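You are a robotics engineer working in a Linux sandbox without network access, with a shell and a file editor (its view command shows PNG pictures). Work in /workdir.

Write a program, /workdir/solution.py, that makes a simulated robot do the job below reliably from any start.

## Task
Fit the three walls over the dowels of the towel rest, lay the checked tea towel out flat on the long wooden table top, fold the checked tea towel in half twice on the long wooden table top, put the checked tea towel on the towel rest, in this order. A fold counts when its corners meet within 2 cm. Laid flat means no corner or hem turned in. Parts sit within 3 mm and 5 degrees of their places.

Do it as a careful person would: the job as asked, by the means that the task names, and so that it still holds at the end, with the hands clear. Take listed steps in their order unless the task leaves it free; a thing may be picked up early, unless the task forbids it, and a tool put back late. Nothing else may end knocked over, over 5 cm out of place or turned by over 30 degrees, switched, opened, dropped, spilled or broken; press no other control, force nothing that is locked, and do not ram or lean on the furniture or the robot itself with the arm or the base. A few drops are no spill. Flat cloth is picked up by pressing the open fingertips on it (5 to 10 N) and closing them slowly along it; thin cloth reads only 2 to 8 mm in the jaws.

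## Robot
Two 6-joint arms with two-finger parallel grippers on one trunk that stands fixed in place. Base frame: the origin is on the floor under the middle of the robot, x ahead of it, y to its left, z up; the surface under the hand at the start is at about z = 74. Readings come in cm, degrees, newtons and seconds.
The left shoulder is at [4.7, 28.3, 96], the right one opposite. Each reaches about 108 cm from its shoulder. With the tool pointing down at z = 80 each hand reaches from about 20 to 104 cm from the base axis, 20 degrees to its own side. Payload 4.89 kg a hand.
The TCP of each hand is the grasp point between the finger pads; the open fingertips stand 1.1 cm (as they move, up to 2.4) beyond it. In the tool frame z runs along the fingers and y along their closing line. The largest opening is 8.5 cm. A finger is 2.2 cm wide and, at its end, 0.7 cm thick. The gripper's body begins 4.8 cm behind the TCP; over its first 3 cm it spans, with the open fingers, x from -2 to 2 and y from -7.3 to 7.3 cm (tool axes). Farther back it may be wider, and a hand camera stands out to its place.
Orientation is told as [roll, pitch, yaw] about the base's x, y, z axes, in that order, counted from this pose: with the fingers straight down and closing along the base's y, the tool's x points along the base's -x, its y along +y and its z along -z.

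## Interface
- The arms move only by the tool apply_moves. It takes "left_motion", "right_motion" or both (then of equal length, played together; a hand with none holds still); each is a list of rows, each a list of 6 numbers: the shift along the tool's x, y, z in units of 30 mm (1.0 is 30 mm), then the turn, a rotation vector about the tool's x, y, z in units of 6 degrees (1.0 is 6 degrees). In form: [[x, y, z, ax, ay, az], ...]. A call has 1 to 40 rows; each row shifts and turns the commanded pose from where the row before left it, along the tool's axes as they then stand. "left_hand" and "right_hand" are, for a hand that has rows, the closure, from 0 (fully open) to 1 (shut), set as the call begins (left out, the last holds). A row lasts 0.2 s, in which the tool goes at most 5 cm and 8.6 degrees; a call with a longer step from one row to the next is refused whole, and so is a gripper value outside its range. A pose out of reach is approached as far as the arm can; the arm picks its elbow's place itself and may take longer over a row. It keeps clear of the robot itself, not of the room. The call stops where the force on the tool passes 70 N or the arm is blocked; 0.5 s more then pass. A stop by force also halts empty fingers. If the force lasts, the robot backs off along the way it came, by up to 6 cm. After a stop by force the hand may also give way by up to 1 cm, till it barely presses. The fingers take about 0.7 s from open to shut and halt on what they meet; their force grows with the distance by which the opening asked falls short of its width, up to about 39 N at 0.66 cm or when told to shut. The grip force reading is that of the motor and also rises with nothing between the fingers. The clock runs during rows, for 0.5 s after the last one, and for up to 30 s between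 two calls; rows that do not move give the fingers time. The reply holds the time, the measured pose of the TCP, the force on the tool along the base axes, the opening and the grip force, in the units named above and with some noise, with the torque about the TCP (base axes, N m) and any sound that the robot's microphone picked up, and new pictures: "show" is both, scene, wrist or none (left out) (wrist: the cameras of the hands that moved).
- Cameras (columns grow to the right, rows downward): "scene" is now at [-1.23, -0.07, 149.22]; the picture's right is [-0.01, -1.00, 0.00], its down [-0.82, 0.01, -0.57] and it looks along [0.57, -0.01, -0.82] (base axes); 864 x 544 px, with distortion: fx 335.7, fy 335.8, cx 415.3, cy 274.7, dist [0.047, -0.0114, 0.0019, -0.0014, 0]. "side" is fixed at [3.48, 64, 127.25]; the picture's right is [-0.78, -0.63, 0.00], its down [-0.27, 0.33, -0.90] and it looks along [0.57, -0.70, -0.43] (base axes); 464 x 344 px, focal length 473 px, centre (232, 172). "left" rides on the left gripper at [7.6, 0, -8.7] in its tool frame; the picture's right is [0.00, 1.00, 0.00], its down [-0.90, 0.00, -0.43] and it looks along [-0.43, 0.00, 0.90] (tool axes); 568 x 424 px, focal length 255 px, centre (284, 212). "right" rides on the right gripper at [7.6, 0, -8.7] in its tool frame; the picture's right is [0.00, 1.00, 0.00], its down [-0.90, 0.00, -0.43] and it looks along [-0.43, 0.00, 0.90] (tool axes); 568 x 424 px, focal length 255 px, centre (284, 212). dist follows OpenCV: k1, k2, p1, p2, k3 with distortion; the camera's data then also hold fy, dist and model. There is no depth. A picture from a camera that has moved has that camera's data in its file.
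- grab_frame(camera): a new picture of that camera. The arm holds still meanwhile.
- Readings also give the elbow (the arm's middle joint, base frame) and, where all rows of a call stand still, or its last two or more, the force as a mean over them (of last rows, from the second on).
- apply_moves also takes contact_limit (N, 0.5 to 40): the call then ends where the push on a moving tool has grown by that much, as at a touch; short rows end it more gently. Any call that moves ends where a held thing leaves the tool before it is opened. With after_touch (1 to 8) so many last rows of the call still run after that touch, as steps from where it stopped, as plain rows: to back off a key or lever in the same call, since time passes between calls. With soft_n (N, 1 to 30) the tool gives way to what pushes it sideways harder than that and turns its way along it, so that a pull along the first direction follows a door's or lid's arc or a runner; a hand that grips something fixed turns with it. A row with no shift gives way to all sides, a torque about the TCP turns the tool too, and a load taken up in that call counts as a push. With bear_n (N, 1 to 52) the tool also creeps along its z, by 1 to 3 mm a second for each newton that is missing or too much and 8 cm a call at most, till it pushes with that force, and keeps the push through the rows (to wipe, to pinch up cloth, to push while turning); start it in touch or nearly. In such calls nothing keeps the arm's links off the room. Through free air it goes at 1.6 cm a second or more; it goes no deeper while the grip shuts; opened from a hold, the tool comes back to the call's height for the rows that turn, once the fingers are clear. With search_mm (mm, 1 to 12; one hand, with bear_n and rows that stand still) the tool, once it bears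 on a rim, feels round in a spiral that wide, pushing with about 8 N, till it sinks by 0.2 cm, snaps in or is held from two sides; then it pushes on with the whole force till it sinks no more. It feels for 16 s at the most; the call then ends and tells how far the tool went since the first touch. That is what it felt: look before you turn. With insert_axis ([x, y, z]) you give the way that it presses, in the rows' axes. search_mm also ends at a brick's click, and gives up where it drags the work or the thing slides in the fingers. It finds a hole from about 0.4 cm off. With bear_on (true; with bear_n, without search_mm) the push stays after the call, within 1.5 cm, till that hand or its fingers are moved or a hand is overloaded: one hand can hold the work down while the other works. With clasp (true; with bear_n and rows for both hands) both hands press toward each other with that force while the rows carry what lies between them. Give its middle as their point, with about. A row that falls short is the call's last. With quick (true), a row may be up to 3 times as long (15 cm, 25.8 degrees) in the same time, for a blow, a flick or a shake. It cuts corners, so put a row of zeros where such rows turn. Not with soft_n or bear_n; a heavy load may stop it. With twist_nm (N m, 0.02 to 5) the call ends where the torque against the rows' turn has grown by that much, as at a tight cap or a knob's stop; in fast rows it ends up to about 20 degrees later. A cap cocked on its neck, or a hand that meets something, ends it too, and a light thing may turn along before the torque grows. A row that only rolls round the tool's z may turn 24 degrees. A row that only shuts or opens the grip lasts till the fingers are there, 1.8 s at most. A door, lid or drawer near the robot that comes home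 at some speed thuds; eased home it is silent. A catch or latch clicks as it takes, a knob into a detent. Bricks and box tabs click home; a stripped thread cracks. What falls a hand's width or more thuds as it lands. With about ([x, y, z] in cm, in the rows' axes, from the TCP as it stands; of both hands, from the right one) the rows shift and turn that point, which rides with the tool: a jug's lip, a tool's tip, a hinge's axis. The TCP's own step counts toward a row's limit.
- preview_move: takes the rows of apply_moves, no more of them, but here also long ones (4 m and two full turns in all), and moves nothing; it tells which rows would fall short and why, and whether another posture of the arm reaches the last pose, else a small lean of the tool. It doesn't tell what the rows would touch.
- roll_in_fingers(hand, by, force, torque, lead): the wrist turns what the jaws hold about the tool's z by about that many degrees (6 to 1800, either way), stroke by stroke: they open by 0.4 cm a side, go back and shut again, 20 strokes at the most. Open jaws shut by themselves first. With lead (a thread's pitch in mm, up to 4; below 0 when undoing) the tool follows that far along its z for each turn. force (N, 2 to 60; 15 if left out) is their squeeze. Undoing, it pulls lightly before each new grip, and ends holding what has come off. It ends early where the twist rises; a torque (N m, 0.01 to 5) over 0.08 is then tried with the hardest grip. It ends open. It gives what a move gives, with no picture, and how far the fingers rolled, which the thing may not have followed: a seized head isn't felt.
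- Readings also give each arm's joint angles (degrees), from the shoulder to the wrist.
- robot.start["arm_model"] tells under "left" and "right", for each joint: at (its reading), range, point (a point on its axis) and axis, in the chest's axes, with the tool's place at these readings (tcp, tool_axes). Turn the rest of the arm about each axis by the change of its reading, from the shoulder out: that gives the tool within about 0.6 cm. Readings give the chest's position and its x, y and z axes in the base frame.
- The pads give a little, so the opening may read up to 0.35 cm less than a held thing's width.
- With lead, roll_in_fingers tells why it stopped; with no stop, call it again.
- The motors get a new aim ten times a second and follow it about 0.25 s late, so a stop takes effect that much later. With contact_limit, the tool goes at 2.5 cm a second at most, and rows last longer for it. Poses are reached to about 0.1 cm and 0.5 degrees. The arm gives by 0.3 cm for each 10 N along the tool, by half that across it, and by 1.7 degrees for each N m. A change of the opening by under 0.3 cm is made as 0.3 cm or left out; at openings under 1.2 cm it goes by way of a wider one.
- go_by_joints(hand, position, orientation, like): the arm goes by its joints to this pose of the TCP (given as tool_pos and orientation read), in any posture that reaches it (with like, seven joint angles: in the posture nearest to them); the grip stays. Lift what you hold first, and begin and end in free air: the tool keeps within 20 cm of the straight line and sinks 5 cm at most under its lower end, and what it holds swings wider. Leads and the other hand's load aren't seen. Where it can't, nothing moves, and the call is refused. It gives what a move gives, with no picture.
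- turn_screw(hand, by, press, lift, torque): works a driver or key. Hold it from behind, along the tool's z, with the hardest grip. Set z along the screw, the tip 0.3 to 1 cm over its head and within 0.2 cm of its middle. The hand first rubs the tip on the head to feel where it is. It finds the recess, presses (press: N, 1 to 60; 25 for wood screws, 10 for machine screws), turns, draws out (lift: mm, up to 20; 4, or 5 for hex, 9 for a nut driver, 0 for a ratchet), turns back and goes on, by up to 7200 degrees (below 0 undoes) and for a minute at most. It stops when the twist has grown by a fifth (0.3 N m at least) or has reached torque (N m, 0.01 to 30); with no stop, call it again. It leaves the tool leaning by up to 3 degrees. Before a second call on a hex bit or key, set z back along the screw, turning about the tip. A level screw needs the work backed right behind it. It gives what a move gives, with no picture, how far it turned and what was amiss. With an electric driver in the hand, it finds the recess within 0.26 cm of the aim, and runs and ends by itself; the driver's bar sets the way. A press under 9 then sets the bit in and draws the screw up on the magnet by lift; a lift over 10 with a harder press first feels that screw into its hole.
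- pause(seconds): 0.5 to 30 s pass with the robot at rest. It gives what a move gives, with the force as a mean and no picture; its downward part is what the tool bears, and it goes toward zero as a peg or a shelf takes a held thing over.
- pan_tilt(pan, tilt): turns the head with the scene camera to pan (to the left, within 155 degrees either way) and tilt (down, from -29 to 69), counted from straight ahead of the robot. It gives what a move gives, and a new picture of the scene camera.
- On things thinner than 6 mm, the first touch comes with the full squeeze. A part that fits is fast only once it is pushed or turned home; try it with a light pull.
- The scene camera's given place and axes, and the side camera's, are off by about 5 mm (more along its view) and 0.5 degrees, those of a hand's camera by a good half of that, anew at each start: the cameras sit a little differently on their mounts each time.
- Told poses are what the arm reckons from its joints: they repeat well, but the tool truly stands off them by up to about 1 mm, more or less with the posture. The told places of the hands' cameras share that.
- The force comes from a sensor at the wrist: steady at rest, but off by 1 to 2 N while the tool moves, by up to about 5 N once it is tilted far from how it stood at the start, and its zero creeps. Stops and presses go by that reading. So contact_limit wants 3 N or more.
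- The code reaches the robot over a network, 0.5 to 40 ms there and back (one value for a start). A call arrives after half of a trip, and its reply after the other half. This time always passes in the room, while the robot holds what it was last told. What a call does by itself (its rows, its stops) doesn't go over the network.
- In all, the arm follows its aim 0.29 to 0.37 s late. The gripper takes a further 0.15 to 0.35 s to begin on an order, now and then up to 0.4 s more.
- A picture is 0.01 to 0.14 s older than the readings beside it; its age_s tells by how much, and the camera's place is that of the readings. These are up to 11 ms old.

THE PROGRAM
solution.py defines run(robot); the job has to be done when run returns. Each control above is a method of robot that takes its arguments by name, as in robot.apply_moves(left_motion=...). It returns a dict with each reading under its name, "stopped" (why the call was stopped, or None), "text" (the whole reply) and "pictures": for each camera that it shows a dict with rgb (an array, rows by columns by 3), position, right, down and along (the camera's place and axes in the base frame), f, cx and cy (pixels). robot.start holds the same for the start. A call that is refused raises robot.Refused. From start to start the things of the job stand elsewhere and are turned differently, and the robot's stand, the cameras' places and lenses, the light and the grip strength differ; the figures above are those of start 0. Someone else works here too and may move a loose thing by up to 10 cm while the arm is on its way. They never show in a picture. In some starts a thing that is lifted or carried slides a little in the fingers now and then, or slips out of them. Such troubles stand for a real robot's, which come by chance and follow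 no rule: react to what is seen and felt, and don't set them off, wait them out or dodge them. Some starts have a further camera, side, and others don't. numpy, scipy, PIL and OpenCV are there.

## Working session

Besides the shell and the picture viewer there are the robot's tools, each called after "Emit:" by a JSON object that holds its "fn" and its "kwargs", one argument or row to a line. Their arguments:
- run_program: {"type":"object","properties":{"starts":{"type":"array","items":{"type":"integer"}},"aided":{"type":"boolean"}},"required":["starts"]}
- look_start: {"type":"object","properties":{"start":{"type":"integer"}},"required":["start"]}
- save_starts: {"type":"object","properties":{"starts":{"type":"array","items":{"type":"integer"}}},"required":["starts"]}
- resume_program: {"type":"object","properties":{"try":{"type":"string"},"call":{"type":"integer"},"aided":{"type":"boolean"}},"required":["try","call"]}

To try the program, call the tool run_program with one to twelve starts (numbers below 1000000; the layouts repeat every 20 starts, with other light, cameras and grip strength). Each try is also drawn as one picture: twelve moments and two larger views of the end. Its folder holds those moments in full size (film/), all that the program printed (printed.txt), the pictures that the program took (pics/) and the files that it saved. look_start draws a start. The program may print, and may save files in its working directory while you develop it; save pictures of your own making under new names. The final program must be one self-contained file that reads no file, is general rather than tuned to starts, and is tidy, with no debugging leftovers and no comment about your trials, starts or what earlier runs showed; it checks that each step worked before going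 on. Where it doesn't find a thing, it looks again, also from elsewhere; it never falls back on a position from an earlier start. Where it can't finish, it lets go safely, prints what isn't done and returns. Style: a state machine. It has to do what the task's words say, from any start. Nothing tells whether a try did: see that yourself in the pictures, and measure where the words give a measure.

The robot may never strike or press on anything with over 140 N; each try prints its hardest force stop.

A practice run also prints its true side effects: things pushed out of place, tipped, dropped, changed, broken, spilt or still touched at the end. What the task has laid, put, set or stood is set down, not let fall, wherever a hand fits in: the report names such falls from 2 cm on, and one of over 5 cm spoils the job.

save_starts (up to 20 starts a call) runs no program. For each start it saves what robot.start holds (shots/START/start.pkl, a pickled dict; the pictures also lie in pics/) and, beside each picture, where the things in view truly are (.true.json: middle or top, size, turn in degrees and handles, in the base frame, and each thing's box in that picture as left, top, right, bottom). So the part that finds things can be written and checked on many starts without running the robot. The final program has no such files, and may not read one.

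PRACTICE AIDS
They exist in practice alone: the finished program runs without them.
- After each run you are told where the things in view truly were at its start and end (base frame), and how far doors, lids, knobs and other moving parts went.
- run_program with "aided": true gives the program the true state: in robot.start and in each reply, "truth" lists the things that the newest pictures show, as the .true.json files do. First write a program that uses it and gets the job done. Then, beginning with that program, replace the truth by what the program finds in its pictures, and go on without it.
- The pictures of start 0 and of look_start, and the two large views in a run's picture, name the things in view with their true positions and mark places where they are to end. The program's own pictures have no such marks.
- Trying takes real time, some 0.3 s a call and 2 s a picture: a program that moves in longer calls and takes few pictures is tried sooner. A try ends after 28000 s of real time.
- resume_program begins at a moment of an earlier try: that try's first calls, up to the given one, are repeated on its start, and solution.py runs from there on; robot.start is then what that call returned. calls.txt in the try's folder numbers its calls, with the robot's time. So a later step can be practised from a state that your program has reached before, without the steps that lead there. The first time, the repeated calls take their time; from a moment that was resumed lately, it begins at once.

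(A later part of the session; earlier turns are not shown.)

```bash
cd /workdir; python3 -c "
import json,pickle
for s in range(20):
    t=json.load(open(f'shots/{s}/pics/000_scene.true.json'))
    st=pickle.load(open(f'shots/{s}/start.pkl','rb'))
    print('---',s, st['left_tool_pos'], st['right_tool_pos'], list(st['pictures'].keys()), st['chest position'], st['head pan, tilt'])
    for th in t['things']:
        if any(k in th['name'] for k in ['towel','wall','table']):
            print('  ',{k:v for k,v in th.items() if k not in('box','tilt')})
        else: print('      other',th['name'],th.get('centre',th.get('top')),th.get('size'))
st=pickle.load(open('shots/0/start.pkl','rb'))
for k,v in st.items():
    if k!='pictures': print(k,v)
"
```

```text
--- 0 [59.22, 23.65, 100.4] [69.92, -39.72, 99.89] ['scene', 'right', 'left', 'side'] [0.01, -0.02, 96.01] [-0.5, 55.4]
   {'name': 'towel rest', 'centre': [59.5, -20.5, 75.5], 'size': [31.4, 24.0, 3.0], 'yaw': -85.0, 'foot_top_z': [74.0, 77.0]}
   {'name': 'long wall', 'centre': [42.9, -20.7, 75.8], 'size': [31.2, 1.6, 3.6], 'yaw': -92.0, 'foot_top_z': [74.0, 77.6]}
   {'name': 'short wall', 'centre': [38.6, -25.6, 75.8], 'size': [22.0, 1.6, 3.6], 'yaw': -88.0, 'foot_top_z': [74.0, 77.6]}
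   {'name': 'short wall', 'centre': [32.8, -13.7, 75.8], 'size': [22.0, 1.6, 3.6], 'yaw': -99.0, 'foot_top_z': [74.0, 77.6]}
   {'name': 'checked tea towel', 'centre': [58.2, 27.0, 76.5], 'corners': [[50.2, 30.6, 74.1], [56.3, 17.3, 74.3], [70.5, 26.6, 74.1], [61.0, 36.7, 74.9]], 'top_z': 81.4, 'own_corners': [[62.2, 36.5, 76.3], [50.5, 26.9, 75.8], [50.6, 21.5, 77.7], [67.2, 25.4, 74.1]], 'lies_open': 0.21}
   {'name': 'long wooden table top', 'top': [64.0, 10.0, 74.0], 'size': [286.0, 68.0], 'yaw': 90.0}
   {'name': 'towel rest', 'top': [58.6, -20.6, 75.2], 'size': [27.6, 21.8], 'yaw': -85.0}
      other sponge box [64.0, -55.5, 75.8] [8.8, 5.5, 3.6]
      other descaler box [54.5, -48.0, 75.4] [7.0, 4.4, 2.8]
      other scourer box [51.5, -56.5, 75.9] [5.6, 5.4, 3.8]
   {'name': 'towel rest leaflet', 'centre': [86.9, -10.6, 87.3], 'size': [42.0, 19.3, 26.5], 'yaw': -89.0, 'foot_top_z': [74.0, 100.5]}
      other glove box [41.0, -48.0, 75.3] [10.5, 5.0, 2.6]
      other dish soap box [39.0, -56.5, 75.5] [7.8, 5.2, 3.0]
      other brown carton left top flap [57.0, -73.0, 74.9] None
--- 1 [55.01, 10.83, 102.99] [61.23, -28.62, 108.68] ['scene', 'right', 'left', 'side'] [0.0, -0.0, 96.0] [-14.7, 57.7]
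   {'name': 'towel rest', 'centre': [50.6, -16.2, 75.5], 'size': [31.4, 24.0, 3.0], 'yaw': -89.0, 'foot_top_z': [74.0, 77.0]}
   {'name': 'long wall', 'centre': [33.7, -23.0, 75.8], 'size': [31.2, 1.6, 3.6], 'yaw': -84.0, 'foot_top_z': [74.0, 77.6]}
   {'name': 'short wall', 'centre': [27.5, -26.2, 75.8], 'size': [22.0, 1.6, 3.6], 'yaw': -91.0, 'foot_top_z': [74.0, 77.6]}
   {'name': 'short wall', 'centre': [22.8, -29.7, 75.8], 'size': [22.0, 1.6, 3.6], 'yaw': -90.0, 'foot_top_z': [74.0, 77.6]}
   {'name': 'checked tea towel', 'centre': [49.0, 15.9, 76.1], 'corners': [[40.0, 20.8, 74.7], [46.2, 5.8, 77.4], [58.7, 14.8, 74.5], [58.6, 27.3, 74.1]], 'top_z': 80.9, 'own_corners': [[47.9, 25.1, 76.9], [43.0, 11.6, 74.1], [45.2, 6.5, 75.9], [58.1, 23.8, 74.1]], 'lies_open': 0.23}
   {'name': 'long wooden table top', 'top': [54.0, 5.0, 74.0], 'size': [286.0, 68.0], 'yaw': 90.0}
   {'name': 'towel rest', 'top': [49.7, -16.2, 75.2], 'size': [27.6, 21.8], 'yaw': -89.0}
   {'name': 'towel rest leaflet', 'centre': [76.7, -14.4, 87.3], 'size': [42.0, 19.3, 26.5], 'yaw': -87.0, 'foot_top_z': [74.0, 100.5]}
      other descaler box [44.5, -53.0, 75.4] [7.0, 4.4, 2.8]
--- 2 [59.5, 10.89, 100.89] [60.1, -45.35, 104.56] ['scene', 'right', 'left', 'side'] [0.0, -0.0, 96.01] [-11.9, 55.8]
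   {'name': 'towel rest', 'centre': [56.3, -27.2, 75.5], 'size': [31.4, 24.0, 3.0], 'yaw': -90.0, 'foot_top_z': [74.0, 77.0]}
   {'name': 'long wall', 'centre': [39.1, -19.4, 75.8], 'size': [31.2, 1.6, 3.6], 'yaw': -85.0, 'foot_top_z': [74.0, 77.6]}
   {'name': 'short wall', 'centre': [33.1, -24.7, 75.8], 'size': [22.0, 1.6, 3.6], 'yaw': -95.0, 'foot_top_z': [74.0, 77.6]}
   {'name': 'short wall', 'centre': [28.0, -31.1, 75.8], 'size': [22.0, 1.6, 3.6], 'yaw': -94.0, 'foot_top_z': [74.0, 77.6]}
   {'name': 'checked tea towel', 'centre': [45.4, 15.3, 76.2], 'corners': [[34.8, 17.5, 74.1], [44.8, 4.4, 75.4], [56.3, 18.7, 75.4], [50.7, 29.7, 74.1]], 'top_z': 82.4, 'own_corners': [[41.1, 25.2, 75.4], [42.3, 8.3, 74.1], [43.6, 5.3, 74.4], [50.9, 24.5, 74.1]], 'lies_open': 0.27}
   {'name': 'long wooden table top', 'top': [59.0, 0.0, 74.0], 'size': [286.0, 68.0], 'yaw': 90.0}
   {'name': 'towel rest', 'top': [55.4, -27.2, 75.2], 'size': [27.6, 21.8], 'yaw': -90.0}
      other descaler box [49.5, -58.0, 75.4] [7.0, 4.4, 2.8]
      other sponge box [59.0, -65.5, 75.8] [8.8, 5.5, 3.6]
      other scourer box [46.5, -66.5, 75.9] [5.6, 5.4, 3.8]
      other glove box [36.0, -58.0, 75.3] [10.5, 5.0, 2.6]
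   {'name': 'towel rest leaflet', 'centre': [81.9, -19.2, 87.3], 'size': [42.0, 19.3, 26.5], 'yaw': -88.0, 'foot_top_z': [74.0, 100.5]}
--- 3 [55.04, 11.1, 100.43] [58.39, -26.43, 101.75] ['scene', 'right', 'left', 'side'] [-0.02, -0.01, 96.0] [0.7, 54.0]
   {'name': 'towel rest', 'centre': [60.5, -26.1, 75.5], 'size': [31.4, 24.0, 3.0], 'yaw': -96.0, 'foot_top_z': [74.0, 77.0]}
   {'name': 'long wall', 'centre': [43.3, -20.0, 75.8], 'size': [31.2, 1.6, 3.6], 'yaw': -86.0, 'foot_top_z': [74.0, 77.6]}
   {'name': 'short wall', 'centre': [38.8, -23.5, 75.8], 'size': [22.0, 1.6, 3.6], 'yaw': -90.0, 'foot_top_z': [74.0, 77.6]}
   {'name': 'short wall', 'centre': [35.3, -10.6, 75.8], 'size': [22.0, 1.6, 3.6], 'yaw': -90.0, 'foot_top_z': [74.0, 77.6]}
   {'name': 'checked tea towel', 'centre': [56.3, 18.1, 76.2], 'corners': [[46.8, 13.1, 74.3], [60.6, 9.5, 74.1], [69.6, 25.2, 75.6], [55.3, 29.5, 75.6]], 'top_z': 81.0, 'own_corners': [[55.3, 29.5, 75.6], [46.8, 13.1, 74.3], [51.5, 11.2, 78.1], [66.6, 22.8, 74.1]], 'lies_open': 0.26}
   {'name': 'long wooden table top', 'top': [64.0, 5.0, 74.0], 'size': [286.0, 68.0], 'yaw': 90.0}
   {'name': 'towel rest', 'top': [59.6, -26.0, 75.2], 'size': [27.6, 21.8], 'yaw': -96.0}
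   {'name': 'towel rest leaflet', 'centre': [86.4, -16.8, 87.3], 'size': [42.0, 19.3, 26.5], 'yaw': -93.0, 'foot_top_z': [74.0, 100.5]}
      other descaler box [54.5, -53.0, 75.4] [7.0, 4.4, 2.8]
      other glove box [41.0, -53.0, 75.3] [10.5, 5.0, 2.6]
      other sponge box [64.0, -60.5, 75.8] [8.8, 5.5, 3.6]
      other scourer box [51.5, -61.5, 75.9] [5.6, 5.4, 3.8]
--- 4 [69.39, 28.15, 104.68] [69.71, -40.92, 106.1] ['scene', 'right', 'left', 'side'] [-0.01, 0.01, 96.0] [-2.8, 54.6]
   {'name': 'towel rest', 'centre': [60.0, -18.6, 75.5], 'size': [31.4, 24.0, 3.0], 'yaw': -95.0, 'foot_top_z': [74.0, 77.0]}
   {'name': 'long wall', 'centre': [43.3, -18.4, 75.8], 'size': [31.2, 1.6, 3.6], 'yaw': -89.0, 'foot_top_z': [74.0, 77.6]}
   {'name': 'short wall', 'centre': [39.3, -24.7, 75.8], 'size': [22.0, 1.6, 3.6], 'yaw': -87.0, 'foot_top_z': [74.0, 77.6]}
   {'name': 'short wall', 'centre': [34.9, -26.0, 75.8], 'size': [22.0, 1.6, 3.6], 'yaw': -91.0, 'foot_top_z': [74.0, 77.6]}
   {'name': 'checked tea towel', 'centre': [53.1, 12.1, 76.2], 'corners': [[46.1, 20.3, 74.5], [47.8, 3.8, 76.0], [59.7, 3.5, 77.7], [55.4, 22.2, 75.7]], 'top_z': 80.8, 'own_corners': [[55.4, 22.2, 75.7], [47.4, 8.7, 74.1], [46.5, 6.3, 75.8], [63.0, 12.9, 74.1]], 'lies_open': 0.22}
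   {'name': 'long wooden table top', 'top': [64.0, 5.0, 74.0], 'size': [286.0, 68.0], 'yaw': 90.0}
   {'name': 'towel rest', 'top': [59.1, -18.6, 75.2], 'size': [27.6, 21.8], 'yaw': -95.0}
   {'name': 'towel rest leaflet', 'centre': [86.1, -18.6, 87.3], 'size': [42.0, 19.3, 26.5], 'yaw': -87.0, 'foot_top_z': [74.0, 100.5]}
      other descaler box [54.5, -53.0, 75.4] [7.0, 4.4, 2.8]
      other sponge box [64.0, -60.5, 75.8] [8.8, 5.5, 3.6]
      other scourer box [51.5, -61.5, 75.9] [5.6, 5.4, 3.8]
      other glove box [41.0, -53.0, 75.3] [10.5, 5.0, 2.6]
      other cutlery cup [63.5, 62.5, 78.3] [5.5, 5.4, 8.5]
--- 5 [54.5, 12.95, 98.86] [68.89, -34.99, 101.14] ['scene', 'right', 'left', 'side'] [0.0, 0.0, 95.98] [-7.0, 54.3]
   {'name': 'towel rest', 'centre': [59.7, -26.4, 75.5], 'size': [31.4, 24.0, 3.0], 'yaw': -95.0, 'foot_top_z': [74.0, 77.0]}
   {'name': 'long wall', 'centre': [43.4, -17.5, 75.8], 'size': [31.2, 1.6, 3.6], 'yaw': -88.0, 'foot_top_z': [74.0, 77.6]}
   {'name': 'short wall', 'centre': [38.2, -25.6, 75.8], 'size': [22.0, 1.6, 3.6], 'yaw': -87.0, 'foot_top_z': [74.0, 77.6]}
   {'name': 'short wall', 'centre': [33.1, -18.6, 75.8], 'size': [22.0, 1.6, 3.6], 'yaw': -85.0, 'foot_top_z': [74.0, 77.6]}
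   {'name': 'checked tea towel', 'centre': [61.5, 21.9, 76.1], 'corners': [[55.7, 13.4, 75.3], [71.6, 19.2, 74.6], [72.8, 29.5, 75.1], [54.2, 28.8, 75.4]], 'top_z': 80.8, 'own_corners': [[61.4, 31.3, 77.3], [55.7, 17.9, 74.1], [55.2, 15.8, 76.9], [70.0, 25.5, 74.1]], 'lies_open': 0.23}
   {'name': 'long wooden table top', 'top': [64.0, 5.0, 74.0], 'size': [286.0, 68.0], 'yaw': 90.0}
   {'name': 'towel rest', 'top': [58.8, -26.4, 75.2], 'size': [27.6, 21.8], 'yaw': -95.0}
   {'name': 'towel rest leaflet', 'centre': [86.3, -12.0, 87.3], 'size': [42.0, 19.3, 26.5], 'yaw': -88.0, 'foot_top_z': [74.0, 100.5]}
      other descaler box [54.5, -53.0, 75.4] [7.0, 4.4, 2.8]
      other sponge box [64.0, -60.5, 75.8] [8.8, 5.5, 3.6]
      other scourer box [51.5, -61.5, 75.9] [5.6, 5.4, 3.8]
      other glove box [41.0, -53.0, 75.3] [10.5, 5.0, 2.6]
--- 6 [64.46, 5.44, 101.3] [63.05, -45.24, 105.2] ['scene', 'right', 'left', 'side'] [0.0, -0.01, 96.0] [-13.1, 51.1]
   {'name': 'towel rest', 'centre': [63.9, -26.7, 75.5], 'size': [31.4, 24.0, 3.0], 'yaw': 89.0, 'foot_top_z': [74.0, 77.0]}
   {'name': 'long wall', 'centre': [47.6, -37.2, 75.8], 'size': [31.2, 1.6, 3.6], 'yaw': -88.0, 'foot_top_z': [74.0, 77.6]}
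   {'name': 'short wall', 'centre': [43.0, -41.1, 75.8], 'size': [22.0, 1.6, 3.6], 'yaw': -88.0, 'foot_top_z': [74.0, 77.6]}
   {'name': 'short wall', 'centre': [38.4, -35.5, 75.8], 'size': [22.0, 1.6, 3.6], 'yaw': -85.0, 'foot_top_z': [74.0, 77.6]}
   {'name': 'checked tea towel', 'centre': [67.5, 4.6, 76.2], 'corners': [[57.4, 0.4, 74.1], [71.7, -5.1, 74.1], [79.7, 13.5, 74.1], [59.2, 11.6, 74.9]], 'top_z': 81.5, 'own_corners': [[68.3, 15.1, 76.2], [57.4, 0.4, 74.1], [62.6, -2.1, 76.3], [78.1, 10.3, 74.1]], 'lies_open': 0.27}
   {'name': 'long wooden table top', 'top': [69.0, -10.0, 74.0], 'size': [286.0, 68.0], 'yaw': 90.0}
   {'name': 'towel rest', 'top': [64.8, -26.7, 75.2], 'size': [27.6, 21.8], 'yaw': 89.0}
      other descaler box [59.5, -68.0, 75.4] [7.0, 4.4, 2.8]
   {'name': 'towel rest leaflet', 'centre': [88.5, -17.5, 87.3], 'size': [42.0, 19.3, 26.5], 'yaw': -90.0, 'foot_top_z': [74.0, 100.5]}
      other glove box [46.0, -68.0, 75.3] [10.5, 5.0, 2.6]
      other sponge box [69.0, -75.5, 75.8] [8.8, 5.5, 3.6]
      other scourer box [56.5, -76.5, 75.9] [5.6, 5.4, 3.8]
--- 7 [51.97, 20.93, 103.94] [68.61, -41.31, 101.38] ['scene', 'right', 'left', 'side'] [0.0, 0.01, 96.01] [2.7, 51.8]
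   {'name': 'towel rest', 'centre': [64.4, -20.6, 75.5], 'size': [31.4, 24.0, 3.0], 'yaw': -94.0, 'foot_top_z': [74.0, 77.0]}
   {'name': 'long wall', 'centre': [48.1, -22.0, 75.8], 'size': [31.2, 1.6, 3.6], 'yaw': -91.0, 'foot_top_z': [74.0, 77.6]}
   {'name': 'short wall', 'centre': [42.4, -23.1, 75.8], 'size': [22.0, 1.6, 3.6], 'yaw': -91.0, 'foot_top_z': [74.0, 77.6]}
   {'name': 'short wall', 'centre': [37.8, -23.1, 75.8], 'size': [22.0, 1.6, 3.6], 'yaw': -89.0, 'foot_top_z': [74.0, 77.6]}
   {'name': 'checked tea towel', 'centre': [67.9, 22.3, 76.0], 'corners': [[57.8, 25.6, 74.3], [65.5, 11.7, 76.1], [74.9, 12.4, 75.0], [74.5, 34.9, 74.1]], 'top_z': 80.9, 'own_corners': [[64.0, 32.1, 76.2], [64.6, 15.9, 74.1], [65.5, 11.7, 76.1], [74.7, 29.6, 74.1]], 'lies_open': 0.25}
   {'name': 'long wooden table top', 'top': [69.0, 5.0, 74.0], 'size': [286.0, 68.0], 'yaw': 90.0}
   {'name': 'towel rest', 'top': [63.5, -20.5, 75.2], 'size': [27.6, 21.8], 'yaw': -94.0}
      other descaler box [59.5, -53.0, 75.4] [7.0, 4.4, 2.8]
      other sponge box [69.0, -60.5, 75.8] [8.8, 5.5, 3.6]
      other scourer box [56.5, -61.5, 75.9] [5.6, 5.4, 3.8]
      other glove box [46.0, -53.0, 75.3] [10.5, 5.0, 2.6]
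   {'name': 'towel rest leaflet', 'centre': [91.1, -15.2, 87.3], 'size': [42.0, 19.3, 26.5], 'yaw': -91.0, 'foot_top_z': [74.0, 100.5]}
      other dish soap box [44.0, -61.5, 75.5] [7.8, 5.2, 3.0]
--- 8 [54.81, 11.83, 99.59] [57.62, -42.0, 102.15] ['scene', 'right', 'left', 'side'] [0.01, -0.0, 95.99] [-13.1, 49.9]
   {'name': 'towel rest', 'centre': [64.6, -29.1, 75.5], 'size': [31.4, 24.0, 3.0], 'yaw': -96.0, 'foot_top_z': [74.0, 77.0]}
   {'name': 'long wall', 'centre': [47.3, -28.2, 75.8], 'size': [31.2, 1.6, 3.6], 'yaw': -88.0, 'foot_top_z': [74.0, 77.6]}
   {'name': 'short wall', 'centre': [43.0, -37.4, 75.8], 'size': [22.0, 1.6, 3.6], 'yaw': -90.0, 'foot_top_z': [74.0, 77.6]}
   {'name': 'short wall', 'centre': [39.5, -32.6, 75.8], 'size': [22.0, 1.6, 3.6], 'yaw': -91.0, 'foot_top_z': [74.0, 77.6]}
   {'name': 'checked tea towel', 'centre': [58.9, 5.0, 76.2], 'corners': [[52.4, -3.1, 75.9], [59.1, -5.0, 74.8], [72.1, 11.3, 74.1], [52.4, 13.6, 74.8]], 'top_z': 81.1, 'own_corners': [[61.6, 14.8, 76.6], [50.9, 3.0, 74.1], [52.8, -0.6, 77.2], [70.6, 8.1, 74.1]], 'lies_open': 0.24}
   {'name': 'long wooden table top', 'top': [69.0, -5.0, 74.0], 'size': [286.0, 68.0], 'yaw': 90.0}
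   {'name': 'towel rest', 'top': [63.7, -29.0, 75.2], 'size': [27.6, 21.8], 'yaw': -96.0}
      other descaler box [59.5, -63.0, 75.4] [7.0, 4.4, 2.8]
      other glove box [46.0, -63.0, 75.3] [10.5, 5.0, 2.6]
      other scourer box [56.5, -71.5, 75.9] [5.6, 5.4, 3.8]
      other sponge box [69.0, -70.5, 75.8] [8.8, 5.5, 3.6]
      other dish soap box [44.0, -71.5, 75.5] [7.8, 5.2, 3.0]
   {'name': 'towel rest leaflet', 'centre': [89.7, -16.8, 87.3], 'size': [42.0, 19.3, 26.5], 'yaw': -89.0, 'foot_top_z': [74.0, 100.5]}
--- 9 [65.99, 16.4, 102.45] [52.98, -31.39, 108.09] ['scene', 'right', 'left', 'side'] [0.02, -0.0, 96.01] [-6.1, 54.4]
   {'name': 'towel rest', 'centre': [61.6, -28.4, 75.5], 'size': [31.4, 24.0, 3.0], 'yaw': -86.0, 'foot_top_z': [74.0, 77.0]}
   {'name': 'long wall', 'centre': [44.8, -16.1, 75.8], 'size': [31.2, 1.6, 3.6], 'yaw': 87.0, 'foot_top_z': [74.0, 77.6]}
   {'name': 'short wall', 'centre': [39.5, -36.7, 75.8], 'size': [22.0, 1.6, 3.6], 'yaw': -94.0, 'foot_top_z': [74.0, 77.6]}
   {'name': 'short wall', 'centre': [34.0, -24.7, 75.8], 'size': [22.0, 1.6, 3.6], 'yaw': -98.0, 'foot_top_z': [74.0, 77.6]}
   {'name': 'checked tea towel', 'centre': [58.9, 22.0, 76.2], 'corners': [[50.4, 27.7, 74.2], [55.5, 12.2, 75.1], [63.8, 12.0, 74.7], [70.1, 31.6, 75.3]], 'top_z': 81.2, 'own_corners': [[57.3, 31.8, 77.1], [54.3, 16.3, 74.1], [55.1, 14.3, 76.7], [67.6, 27.5, 74.1]], 'lies_open': 0.24}
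   {'name': 'long wooden table top', 'top': [64.0, 5.0, 74.0], 'size': [286.0, 68.0], 'yaw': 90.0}
   {'name': 'towel rest', 'top': [60.7, -28.5, 75.2], 'size': [27.6, 21.8], 'yaw': -86.0}
      other descaler box [54.5, -53.0, 75.4] [7.0, 4.4, 2.8]
      other glove box [41.0, -53.0, 75.3] [10.5, 5.0, 2.6]
   {'name': 'towel rest leaflet', 'centre': [86.6, -19.4, 87.3], 'size': [42.0, 19.3, 26.5], 'yaw': -90.0, 'foot_top_z': [74.0, 100.5]}
      other scourer box [51.5, -61.5, 75.9] [5.6, 5.4, 3.8]
      other sponge box [64.0, -60.5, 75.8] [8.8, 5.5, 3.6]
--- 10 [54.05, 14.97, 106.66] [52.22, -20.28, 103.7] ['scene', 'right', 'left', 'side'] [0.01, -0.0, 95.99] [-7.1, 47.0]
   {'name': 'towel rest', 'centre': [80.9, -15.0, 75.5], 'size': [31.4, 24.0, 3.0], 'yaw': 84.0, 'foot_top_z': [74.0, 77.0]}
< truncated lines 135-148 >
...le top', 'top': [64.0, 5.0, 74.0], 'size': [286.0, 68.0], 'yaw': 90.0}
   {'name': 'towel rest', 'top': [59.8, -20.5, 75.2], 'size': [27.6, 21.8], 'yaw': -84.0}
   {'name': 'towel rest leaflet', 'centre': [86.1, -22.9, 87.3], 'size': [42.0, 19.3, 26.5], 'yaw': -90.0, 'foot_top_z': [74.0, 100.5]}
      other descaler box [54.5, -53.0, 75.4] [7.0, 4.4, 2.8]
      other glove box [41.0, -53.0, 75.3] [10.5, 5.0, 2.6]
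--- 12 [54.24, 14.23, 102.64] [60.29, -46.95, 107.0] ['scene', 'right', 'left', 'side'] [0.0, -0.01, 96.01] [-5.8, 51.5]
   {'name': 'towel rest', 'centre': [55.6, -27.5, 75.5], 'size': [31.4, 24.0, 3.0], 'yaw': -88.0, 'foot_top_z': [74.0, 77.0]}
   {'name': 'long wall', 'centre': [38.4, -32.8, 75.8], 'size': [31.2, 1.6, 3.6], 'yaw': 92.0, 'foot_top_z': [74.0, 77.6]}
   {'name': 'short wall', 'centre': [33.8, -27.6, 75.8], 'size': [22.0, 1.6, 3.6], 'yaw': -94.0, 'foot_top_z': [74.0, 77.6]}
   {'name': 'short wall', 'centre': [27.8, -22.8, 75.8], 'size': [22.0, 1.6, 3.6], 'yaw': 87.0, 'foot_top_z': [74.0, 77.6]}
   {'name': 'checked tea towel', 'centre': [47.1, 10.7, 76.0], 'corners': [[40.6, 0.8, 74.8], [52.9, 1.5, 74.1], [59.3, 20.6, 75.6], [38.0, 16.2, 75.2]], 'top_z': 81.1, 'own_corners': [[46.2, 21.0, 75.6], [37.7, 5.2, 74.3], [42.8, 2.1, 76.9], [57.8, 16.5, 74.1]], 'lies_open': 0.26}
   {'name': 'long wooden table top', 'top': [59.0, 0.0, 74.0], 'size': [286.0, 68.0], 'yaw': 90.0}
   {'name': 'towel rest', 'top': [54.7, -27.5, 75.2], 'size': [27.6, 21.8], 'yaw': -88.0}
      other descaler box [49.5, -58.0, 75.4] [7.0, 4.4, 2.8]
      other sponge box [59.0, -65.5, 75.8] [8.8, 5.5, 3.6]
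      other scourer box [46.5, -66.5, 75.9] [5.6, 5.4, 3.8]
      other glove box [36.0, -58.0, 75.3] [10.5, 5.0, 2.6]
   {'name': 'towel rest leaflet', 'centre': [80.9, -18.1, 87.3], 'size': [42.0, 19.3, 26.5], 'yaw': -90.0, 'foot_top_z': [74.0, 100.5]}
--- 13 [54.77, 11.95, 109.13] [60.64, -38.83, 108.16] ['scene', 'right', 'left', 'side'] [0.01, 0.01, 95.99] [-4.7, 50.4]
   {'name': 'towel rest', 'centre': [70.6, -21.3, 75.5], 'size': [31.4, 24.0, 3.0], 'yaw': -91.0, 'foot_top_z': [74.0, 77.0]}
   {'name': 'long wall', 'centre': [53.7, -29.6, 75.8], 'size': [31.2, 1.6, 3.6], 'yaw': 93.0, 'foot_top_z': [74.0, 77.6]}
   {'name': 'short wall', 'centre': [47.0, -26.0, 75.8], 'size': [22.0, 1.6, 3.6], 'yaw': -92.0, 'foot_top_z': [74.0, 77.6]}
   {'name': 'short wall', 'centre': [41.9, -21.4, 75.8], 'size': [22.0, 1.6, 3.6], 'yaw': -87.0, 'foot_top_z': [74.0, 77.6]}
   {'name': 'checked tea towel', 'centre': [70.8, 25.4, 76.2], 'corners': [[62.0, 29.9, 75.1], [64.7, 17.4, 74.5], [77.7, 17.9, 75.5], [81.4, 34.6, 75.8]], 'top_z': 81.7, 'own_corners': [[69.4, 35.5, 75.1], [63.4, 18.5, 74.4], [68.0, 18.6, 77.5], [78.7, 29.9, 74.1]], 'lies_open': 0.24}
   {'name': 'long wooden table top', 'top': [74.0, 5.0, 74.0], 'size': [286.0, 68.0], 'yaw': 90.0}
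   {'name': 'towel rest', 'top': [69.7, -21.3, 75.2], 'size': [27.6, 21.8], 'yaw': -91.0}
      other descaler box [64.5, -53.0, 75.4] [7.0, 4.4, 2.8]
      other glove box [51.0, -53.0, 75.3] [10.5, 5.0, 2.6]
      other scourer box [61.5, -61.5, 75.9] [5.6, 5.4, 3.8]
      other sponge box [74.0, -60.5, 75.8] [8.8, 5.5, 3.6]
      other dish soap box [49.0, -61.5, 75.5] [7.8, 5.2, 3.0]
--- 14 [59.41, 19.23, 106.49] [56.81, -37.48, 102.14] ['scene', 'right', 'left', 'side'] [-0.01, 0.01, 95.99] [-1.9, 53.4]
   {'name': 'towel rest', 'centre': [61.4, -23.0, 75.5], 'size': [31.4, 24.0, 3.0], 'yaw': 99.0, 'foot_top_z': [74.0, 77.0]}
   {'name': 'long wall', 'centre': [44.0, -18.5, 75.8], 'size': [31.2, 1.6, 3.6], 'yaw': -92.0, 'foot_top_z': [74.0, 77.6]}
   {'name': 'short wall', 'centre': [39.2, -17.8, 75.8], 'size': [22.0, 1.6, 3.6], 'yaw': -87.0, 'foot_top_z': [74.0, 77.6]}
   {'name': 'short wall', 'centre': [34.5, -30.1, 75.8], 'size': [22.0, 1.6, 3.6], 'yaw': 90.0, 'foot_top_z': [74.0, 77.6]}
   {'name': 'checked tea towel', 'centre': [59.6, 14.5, 76.3], 'corners': [[53.2, 22.5, 74.8], [52.3, 7.2, 75.2], [73.4, 13.8, 75.9], [62.6, 23.9, 76.1]], 'top_z': 81.0, 'own_corners': [[62.6, 23.9, 76.1], [51.2, 12.2, 74.3], [53.7, 8.8, 77.6], [70.7, 13.2, 74.1]], 'lies_open': 0.22}
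   {'name': 'long wooden table top', 'top': [64.0, 5.0, 74.0], 'size': [286.0, 68.0], 'yaw': 90.0}
   {'name': 'towel rest', 'top': [62.3, -22.8, 75.2], 'size': [27.6, 21.8], 'yaw': 99.0}
      other descaler box [54.5, -53.0, 75.4] [7.0, 4.4, 2.8]
      other glove box [41.0, -53.0, 75.3] [10.5, 5.0, 2.6]
      other sponge box [64.0, -60.5, 75.8] [8.8, 5.5, 3.6]
      other scourer box [51.5, -61.5, 75.9] [5.6, 5.4, 3.8]
      other dish soap box [39.0, -61.5, 75.5] [7.8, 5.2, 3.0]
   {'name': 'towel rest leaflet', 'centre': [86.9, -15.0, 87.3], 'size': [42.0, 19.3, 26.5], 'yaw': -90.0, 'foot_top_z': [74.0, 100.5]}
--- 15 [65.4, 18.89, 104.69] [68.06, -38.18, 103.81] ['scene', 'right', 'left', 'side'] [0.0, -0.0, 96.01] [-4.5, 53.6]
   {'name': 'towel rest', 'centre': [60.4, -16.4, 75.5], 'size': [31.4, 24.0, 3.0], 'yaw': -89.0, 'foot_top_z': [74.0, 77.0]}
   {'name': 'long wall', 'centre': [44.4, -23.7, 75.8], 'size': [31.2, 1.6, 3.6], 'yaw': -94.0, 'foot_top_z': [74.0, 77.6]}
   {'name': 'short wall', 'centre': [39.7, -25.3, 75.8], 'size': [22.0, 1.6, 3.6], 'yaw': -90.0, 'foot_top_z': [74.0, 77.6]}
   {'name': 'short wall', 'centre': [35.4, -13.6, 75.8], 'size': [22.0, 1.6, 3.6], 'yaw': 89.0, 'foot_top_z': [74.0, 77.6]}
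   {'name': 'checked tea towel', 'centre': [58.2, 15.7, 76.3], 'corners': [[50.4, 8.7, 74.8], [63.2, 8.1, 76.2], [72.1, 20.8, 74.2], [51.9, 24.1, 74.1]], 'top_z': 81.6, 'own_corners': [[62.2, 24.9, 74.1], [49.5, 13.8, 74.2], [52.5, 9.8, 77.5], [68.6, 16.9, 74.1]], 'lies_open': 0.25}
   {'name': 'long wooden table top', 'top': [64.0, 5.0, 74.0], 'size': [286.0, 68.0], 'yaw': 90.0}
   {'name': 'towel rest', 'top': [59.5, -16.4, 75.2], 'size': [27.6, 21.8], 'yaw': -89.0}
      other descaler box [54.5, -53.0, 75.4] [7.0, 4.4, 2.8]
      other sponge box [64.0, -60.5, 75.8] [8.8, 5.5, 3.6]
   {'name': 'towel rest leaflet', 'centre': [85.7, -13.6, 87.3], 'size': [42.0, 19.3, 26.5], 'yaw': -91.0, 'foot_top_z': [74.0, 100.5]}
      other scourer box [51.5, -61.5, 75.9] [5.6, 5.4, 3.8]
      other glove box [41.0, -53.0, 75.3] [10.5, 5.0, 2.6]
--- 16 [66.67, 13.1, 98.6] [63.65, -48.23, 102.02] ['scene', 'right', 'left', 'side'] [-0.0, -0.01, 95.99] [-18.3, 57.5]
   {'name': 'towel rest', 'centre': [49.7, -23.6, 75.5], 'size': [31.4, 24.0, 3.0], 'yaw': 85.0, 'foot_top_z': [74.0, 77.0]}
   {'name': 'long wall', 'centre': [33.7, -31.9, 75.8], 'size': [31.2, 1.6, 3.6], 'yaw': -92.0, 'foot_top_z': [74.0, 77.6]}
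   {'name': 'short wall', 'centre': [28.9, -32.8, 75.8], 'size': [22.0, 1.6, 3.6], 'yaw': -87.0, 'foot_top_z': [74.0, 77.6]}
   {'name': 'short wall', 'centre': [23.3, -25.8, 75.8], 'size': [22.0, 1.6, 3.6], 'yaw': 88.0, 'foot_top_z': [74.0, 77.6]}
   {'name': 'checked tea towel', 'centre': [53.7, 13.5, 76.4], 'corners': [[44.8, 8.4, 75.8], [52.4, 4.1, 74.1], [69.0, 15.3, 75.2], [48.6, 22.2, 74.4]], 'top_z': 81.6, 'own_corners': [[56.1, 23.5, 76.2], [44.6, 13.2, 74.3], [46.9, 8.5, 78.7], [65.7, 12.0, 74.1]], 'lies_open': 0.24}
   {'name': 'long wooden table top', 'top': [54.0, -5.0, 74.0], 'size': [286.0, 68.0], 'yaw': 90.0}
   {'name': 'towel rest', 'top': [50.6, -23.7, 75.2], 'size': [27.6, 21.8], 'yaw': 85.0}
   {'name': 'towel rest leaflet', 'centre': [76.2, -30.2, 87.3], 'size': [42.0, 19.3, 26.5], 'yaw': -86.0, 'foot_top_z': [74.0, 100.5]}
      other sponge box [54.0, -70.5, 75.8] [8.8, 5.5, 3.6]
      other descaler box [44.5, -63.0, 75.4] [7.0, 4.4, 2.8]
      other scourer box [41.5, -71.5, 75.9] [5.6, 5.4, 3.8]
      other glove box [31.0, -63.0, 75.3] [10.5, 5.0, 2.6]
--- 17 [55.09, 10.35, 100.57] [60.92, -45.44, 106.57] ['scene', 'right', 'left', 'side'] [0.02, 0.01, 95.99] [-10.6, 52.9]
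   {'name': 'towel rest', 'centre': [61.2, -32.3, 75.5], 'size': [31.4, 24.0, 3.0], 'yaw': -85.0, 'foot_top_z': [74.0, 77.0]}
   {'name': 'long wall', 'centre': [44.8, -16.6, 75.8], 'size': [31.2, 1.6, 3.6], 'yaw': -89.0, 'foot_top_z': [74.0, 77.6]}
   {'name': 'short wall', 'centre': [37.1, -18.1, 75.8], 'size': [22.0, 1.6, 3.6], 'yaw': -90.0, 'foot_top_z': [74.0, 77.6]}
   {'name': 'short wall', 'centre': [32.9, -29.7, 75.8], 'size': [22.0, 1.6, 3.6], 'yaw': 85.0, 'foot_top_z': [74.0, 77.6]}
   {'name': 'checked tea towel', 'centre': [56.9, 17.1, 76.0], 'corners': [[46.5, 20.8, 74.6], [55.9, 6.7, 74.2], [68.3, 11.1, 74.7], [65.1, 30.2, 75.4]], 'top_z': 82.2, 'own_corners': [[52.3, 27.0, 75.1], [52.9, 11.4, 74.1], [53.8, 8.8, 76.4], [62.3, 24.3, 74.1]], 'lies_open': 0.29}
   {'name': 'long wooden table top', 'top': [64.0, 5.0, 74.0], 'size': [286.0, 68.0], 'yaw': 90.0}
   {'name': 'towel rest', 'top': [60.4, -32.4, 75.2], 'size': [27.6, 21.8], 'yaw': -85.0}
      other descaler box [54.5, -53.0, 75.4] [7.0, 4.4, 2.8]
      other sponge box [64.0, -60.5, 75.8] [8.8, 5.5, 3.6]
      other scourer box [51.5, -61.5, 75.9] [5.6, 5.4, 3.8]
      other glove box [41.0, -53.0, 75.3] [10.5, 5.0, 2.6]
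      other dish soap box [39.0, -61.5, 75.5] [7.8, 5.2, 3.0]
   {'name': 'towel rest leaflet', 'centre': [86.3, -21.3, 87.3], 'size': [42.0, 19.3, 26.5], 'yaw': -90.0, 'foot_top_z': [74.0, 100.5]}
--- 18 [67.09, 36.85, 106.47] [62.33, -20.54, 106.03] ['scene', 'right', 'left', 'side'] [0.0, -0.0, 95.99] [0.0, 51.7]
   {'name': 'towel rest', 'centre': [65.9, -14.5, 75.5], 'size': [31.4, 24.0, 3.0], 'yaw': -97.0, 'foot_top_z': [74.0, 77.0]}
   {'name': 'long wall', 'centre': [48.4, -13.6, 75.8], 'size': [31.2, 1.6, 3.6], 'yaw': -88.0, 'foot_top_z': [74.0, 77.6]}
   {'name': 'short wall', 'centre': [43.6, -10.4, 75.8], 'size': [22.0, 1.6, 3.6], 'yaw': -93.0, 'foot_top_z': [74.0, 77.6]}
   {'name': 'short wall', 'centre': [39.0, -13.4, 75.8], 'size': [22.0, 1.6, 3.6], 'yaw': -89.0, 'foot_top_z': [74.0, 77.6]}
   {'name': 'checked tea towel', 'centre': [60.2, 29.7, 76.2], 'corners': [[51.7, 24.3, 75.5], [61.5, 18.8, 74.1], [74.6, 32.5, 75.2], [61.0, 40.4, 74.1]], 'top_z': 82.2, 'own_corners': [[64.4, 39.2, 74.8], [51.6, 28.5, 74.1], [54.0, 23.3, 76.3], [68.9, 29.5, 74.1]], 'lies_open': 0.27}
   {'name': 'long wooden table top', 'top': [69.0, 10.0, 74.0], 'size': [286.0, 68.0], 'yaw': 90.0}
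   {'name': 'towel rest', 'top': [65.0, -14.4, 75.2], 'size': [27.6, 21.8], 'yaw': -97.0}
   {'name': 'towel rest leaflet', 'centre': [91.6, -11.1, 87.3], 'size': [42.0, 19.3, 26.5], 'yaw': -89.0, 'foot_top_z': [74.0, 100.5]}
      other descaler box [59.5, -48.0, 75.4] [7.0, 4.4, 2.8]
      other cutlery cup [68.5, 67.5, 78.3] [5.5, 5.4, 8.5]
      other glove box [46.0, -48.0, 75.3] [10.5, 5.0, 2.6]
--- 19 [54.1, 14.63, 102.19] [64.63, -41.43, 108.66] ['scene', 'right', 'left', 'side'] [-0.0, -0.02, 95.99] [-1.6, 54.6]
   {'name': 'towel rest', 'centre': [59.2, -17.7, 75.5], 'size': [31.4, 24.0, 3.0], 'yaw': 91.0, 'foot_top_z': [74.0, 77.0]}
   {'name': 'long wall', 'centre': [42.9, -21.3, 75.8], 'size': [31.2, 1.6, 3.6], 'yaw': -93.0, 'foot_top_z': [74.0, 77.6]}
   {'name': 'short wall', 'centre': [38.8, -23.5, 75.8], 'size': [22.0, 1.6, 3.6], 'yaw': -90.0, 'foot_top_z': [74.0, 77.6]}
   {'name': 'short wall', 'centre': [35.4, -23.5, 75.8], 'size': [22.0, 1.6, 3.6], 'yaw': 90.0, 'foot_top_z': [74.0, 77.6]}
   {'name': 'checked tea towel', 'centre': [53.3, 22.9, 76.3], 'corners': [[48.5, 12.8, 75.2], [56.5, 12.2, 74.2], [64.9, 32.0, 74.1], [47.2, 31.8, 74.1]], 'top_z': 81.6, 'own_corners': [[52.3, 33.4, 74.1], [47.5, 18.3, 74.1], [47.9, 16.4, 76.5], [63.2, 26.9, 74.1]], 'lies_open': 0.27}
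   {'name': 'long wooden table top', 'top': [64.0, 5.0, 74.0], 'size': [286.0, 68.0], 'yaw': 90.0}
   {'name': 'towel rest', 'top': [60.1, -17.7, 75.2], 'size': [27.6, 21.8], 'yaw': 91.0}
      other descaler box [54.5, -53.0, 75.4] [7.0, 4.4, 2.8]
      other sponge box [64.0, -60.5, 75.8] [8.8, 5.5, 3.6]
   {'name': 'towel rest leaflet', 'centre': [85.5, -20.7, 87.3], 'size': [42.0, 19.3, 26.5], 'yaw': -93.0, 'foot_top_z': [74.0, 100.5]}
      other scourer box [51.5, -61.5, 75.9] [5.6, 5.4, 3.8]
      other glove box [41.0, -53.0, 75.3] [10.5, 5.0, 2.6]
stopped None
text time: 0.0
left_tool_pos: [59.22, 23.65, 100.4]
left_orientation: [0.0, 0.0, 0.0]
left_ft_force: [0.0, 0.0, 0.0]
left_moment: [0.0, 0.0, 0.0]
left_grip_width: 8.51
left_grasp_force: 0.1
left_joint angles: [5.3, 10.5, 0.0, 99.1, 109.7, 90.0, 5.2]
left_elbow: [13.68, 40.6, 137.81]
right_tool_pos: [69.92, -39.72, 99.89]
right_orientation: [0.0, 0.0, 0.0]
right_ft_force: [0.0, 0.0, 0.0]
right_moment: [0.0, 0.0, 0.0]
right_grip_width: 8.51
right_grasp_force: 0.1
right_joint angles: [-10.1, 20.9, 0.0, 86.4, 107.2, 90.0, -10.0]
right_elbow: [21.0, -44.0, 135.71]
chest position: [0.01, -0.02, 96.01]
chest axes: [[1.0, 0.0, 0.0], [0.0, 1.0, 0.0], [0.0, 0.0, 1.0]]
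head pan, tilt: [-0.5, 55.4]
time 0.0
left_tool_pos [59.22, 23.65, 100.4]
left_orientation [0.0, 0.0, 0.0]
left_ft_force [0.0, 0.0, 0.0]
left_moment [0.0, 0.0, 0.0]
left_grip_width 8.51
left_grasp_force 0.1
left_joint angles [5.3, 10.5, 0.0, 99.1, 109.7, 90.0, 5.2]
left_elbow [13.68, 40.6, 137.81]
right_tool_pos [69.92, -39.72, 99.89]
right_orientation [0.0, 0.0, 0.0]
right_ft_force [0.0, 0.0, 0.0]
right_moment [0.0, 0.0, 0.0]
right_grip_width 8.51
right_grasp_force 0.1
right_joint angles [-10.1, 20.9, 0.0, 86.4, 107.2, 90.0, -10.0]
right_elbow [21.0, -44.0, 135.71]
chest position [0.01, -0.02, 96.01]
chest axes [[1.0, 0.0, 0.0], [0.0, 1.0, 0.0], [0.0, 0.0, 1.0]]
head pan, tilt [-0.5, 55.4]
arm_model {'left': {'at': [5.26, 10.53, 0.0, 99.12, 109.65, 90.0, 5.25], 'range': [[-170.0, 170.0], [-95.0, 112.0], [0.0, 0.0], [2.0, 164.0], [-66.0, 273.0], [-170.0, 170.0], [-175.0, 175.0]], 'point': [[6.0, 42.0, 0.0], [4.74, 28.26, 0.0], [4.74, 28.26, 0.0], [13.67, 40.59, 41.78], [50.43, 37.21, 28.6], [49.27, 24.56, 28.6], [59.23, 23.65, 18.6]], 'axis': [[0.0, 0.0, -1.0], [0.0916, 0.9958, 0.0], [0.0, 0.0, 0.0], [0.0916, 0.9958, 0.0], [-0.0916, -0.9958, 0.0], [0.9958, -0.0916, 0.0001], [-0.0001, -0.0001, 1.0]], 'slides': [False, False, False, False, False, False, False], 'tcp': [59.23, 23.65, 4.4], 'tool_axes': [[-1.0, 0.0002, -0.0001], [0.0002, 1.0, 0.0001], [0.0001, 0.0001, -1.0]]}, 'right': {'at': [-10.05, 20.85, 0.0, 86.38, 107.19, 89.96, -10.03], 'range': [[-170.0, 170.0], [-95.0, 112.0], [0.0, 0.0], [2.0, 164.0], [-66.0, 273.0], [-170.0, 170.0], [-175.0, 175.0]], 'point': [[6.0, -42.0, 0.0], [8.41, -28.41, 0.0], [8.41, -28.41, 0.0], [21.02, -43.95, 39.72], [57.89, -50.49, 28.1], [60.1, -37.98, 28.1], [69.94, -39.72, 18.09]], 'axis': [[0.0, 0.0, 1.0], [0.1745, 0.9847, 0.0], [0.0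, 0.0, 0.0], [0.1745, 0.9847, 0.0], [-0.1745, -0.9847, 0.0], [-0.9847, 0.1745, 0.0007], [-0.0006, 0.0009, -1.0]], 'slides': [False, False, False, False, False, False, False], 'tcp': [69.94, -39.7, 3.89], 'tool_axes': [[-1.0, 0.0003, 0.0006], [0.0003, 1.0, 0.0009], [-0.0006, 0.0009, -1.0]]}}
```

```bash
cd /workdir; mkdir -p v; python3 -c "
import cv2,numpy as np
for k in range(5):
    ims=[cv2.imread(f'shots/{s}/pics/000_scene.png') for s in range(4*k,4*k+4)]
    print([i.shape for i in ims])
    ims=[cv2.resize(i,(864,544)) for i in ims]
    cv2.imwrite(f'v/m{k}.png',np.vstack([np.hstack(ims[:2]),np.hstack(ims[2:])]))
"
```

```text
[(544, 864, 3), (544, 864, 3), (544, 864, 3), (544, 864, 3)]
[(544, 864, 3), (544, 864, 3), (544, 864, 3), (544, 864, 3)]
[(544, 864, 3), (544, 864, 3), (544, 864, 3), (544, 864, 3)]
[(544, 864, 3), (544, 864, 3), (544, 864, 3), (544, 864, 3)]
[(544, 864, 3), (544, 864, 3), (544, 864, 3), (544, 864, 3)]
```

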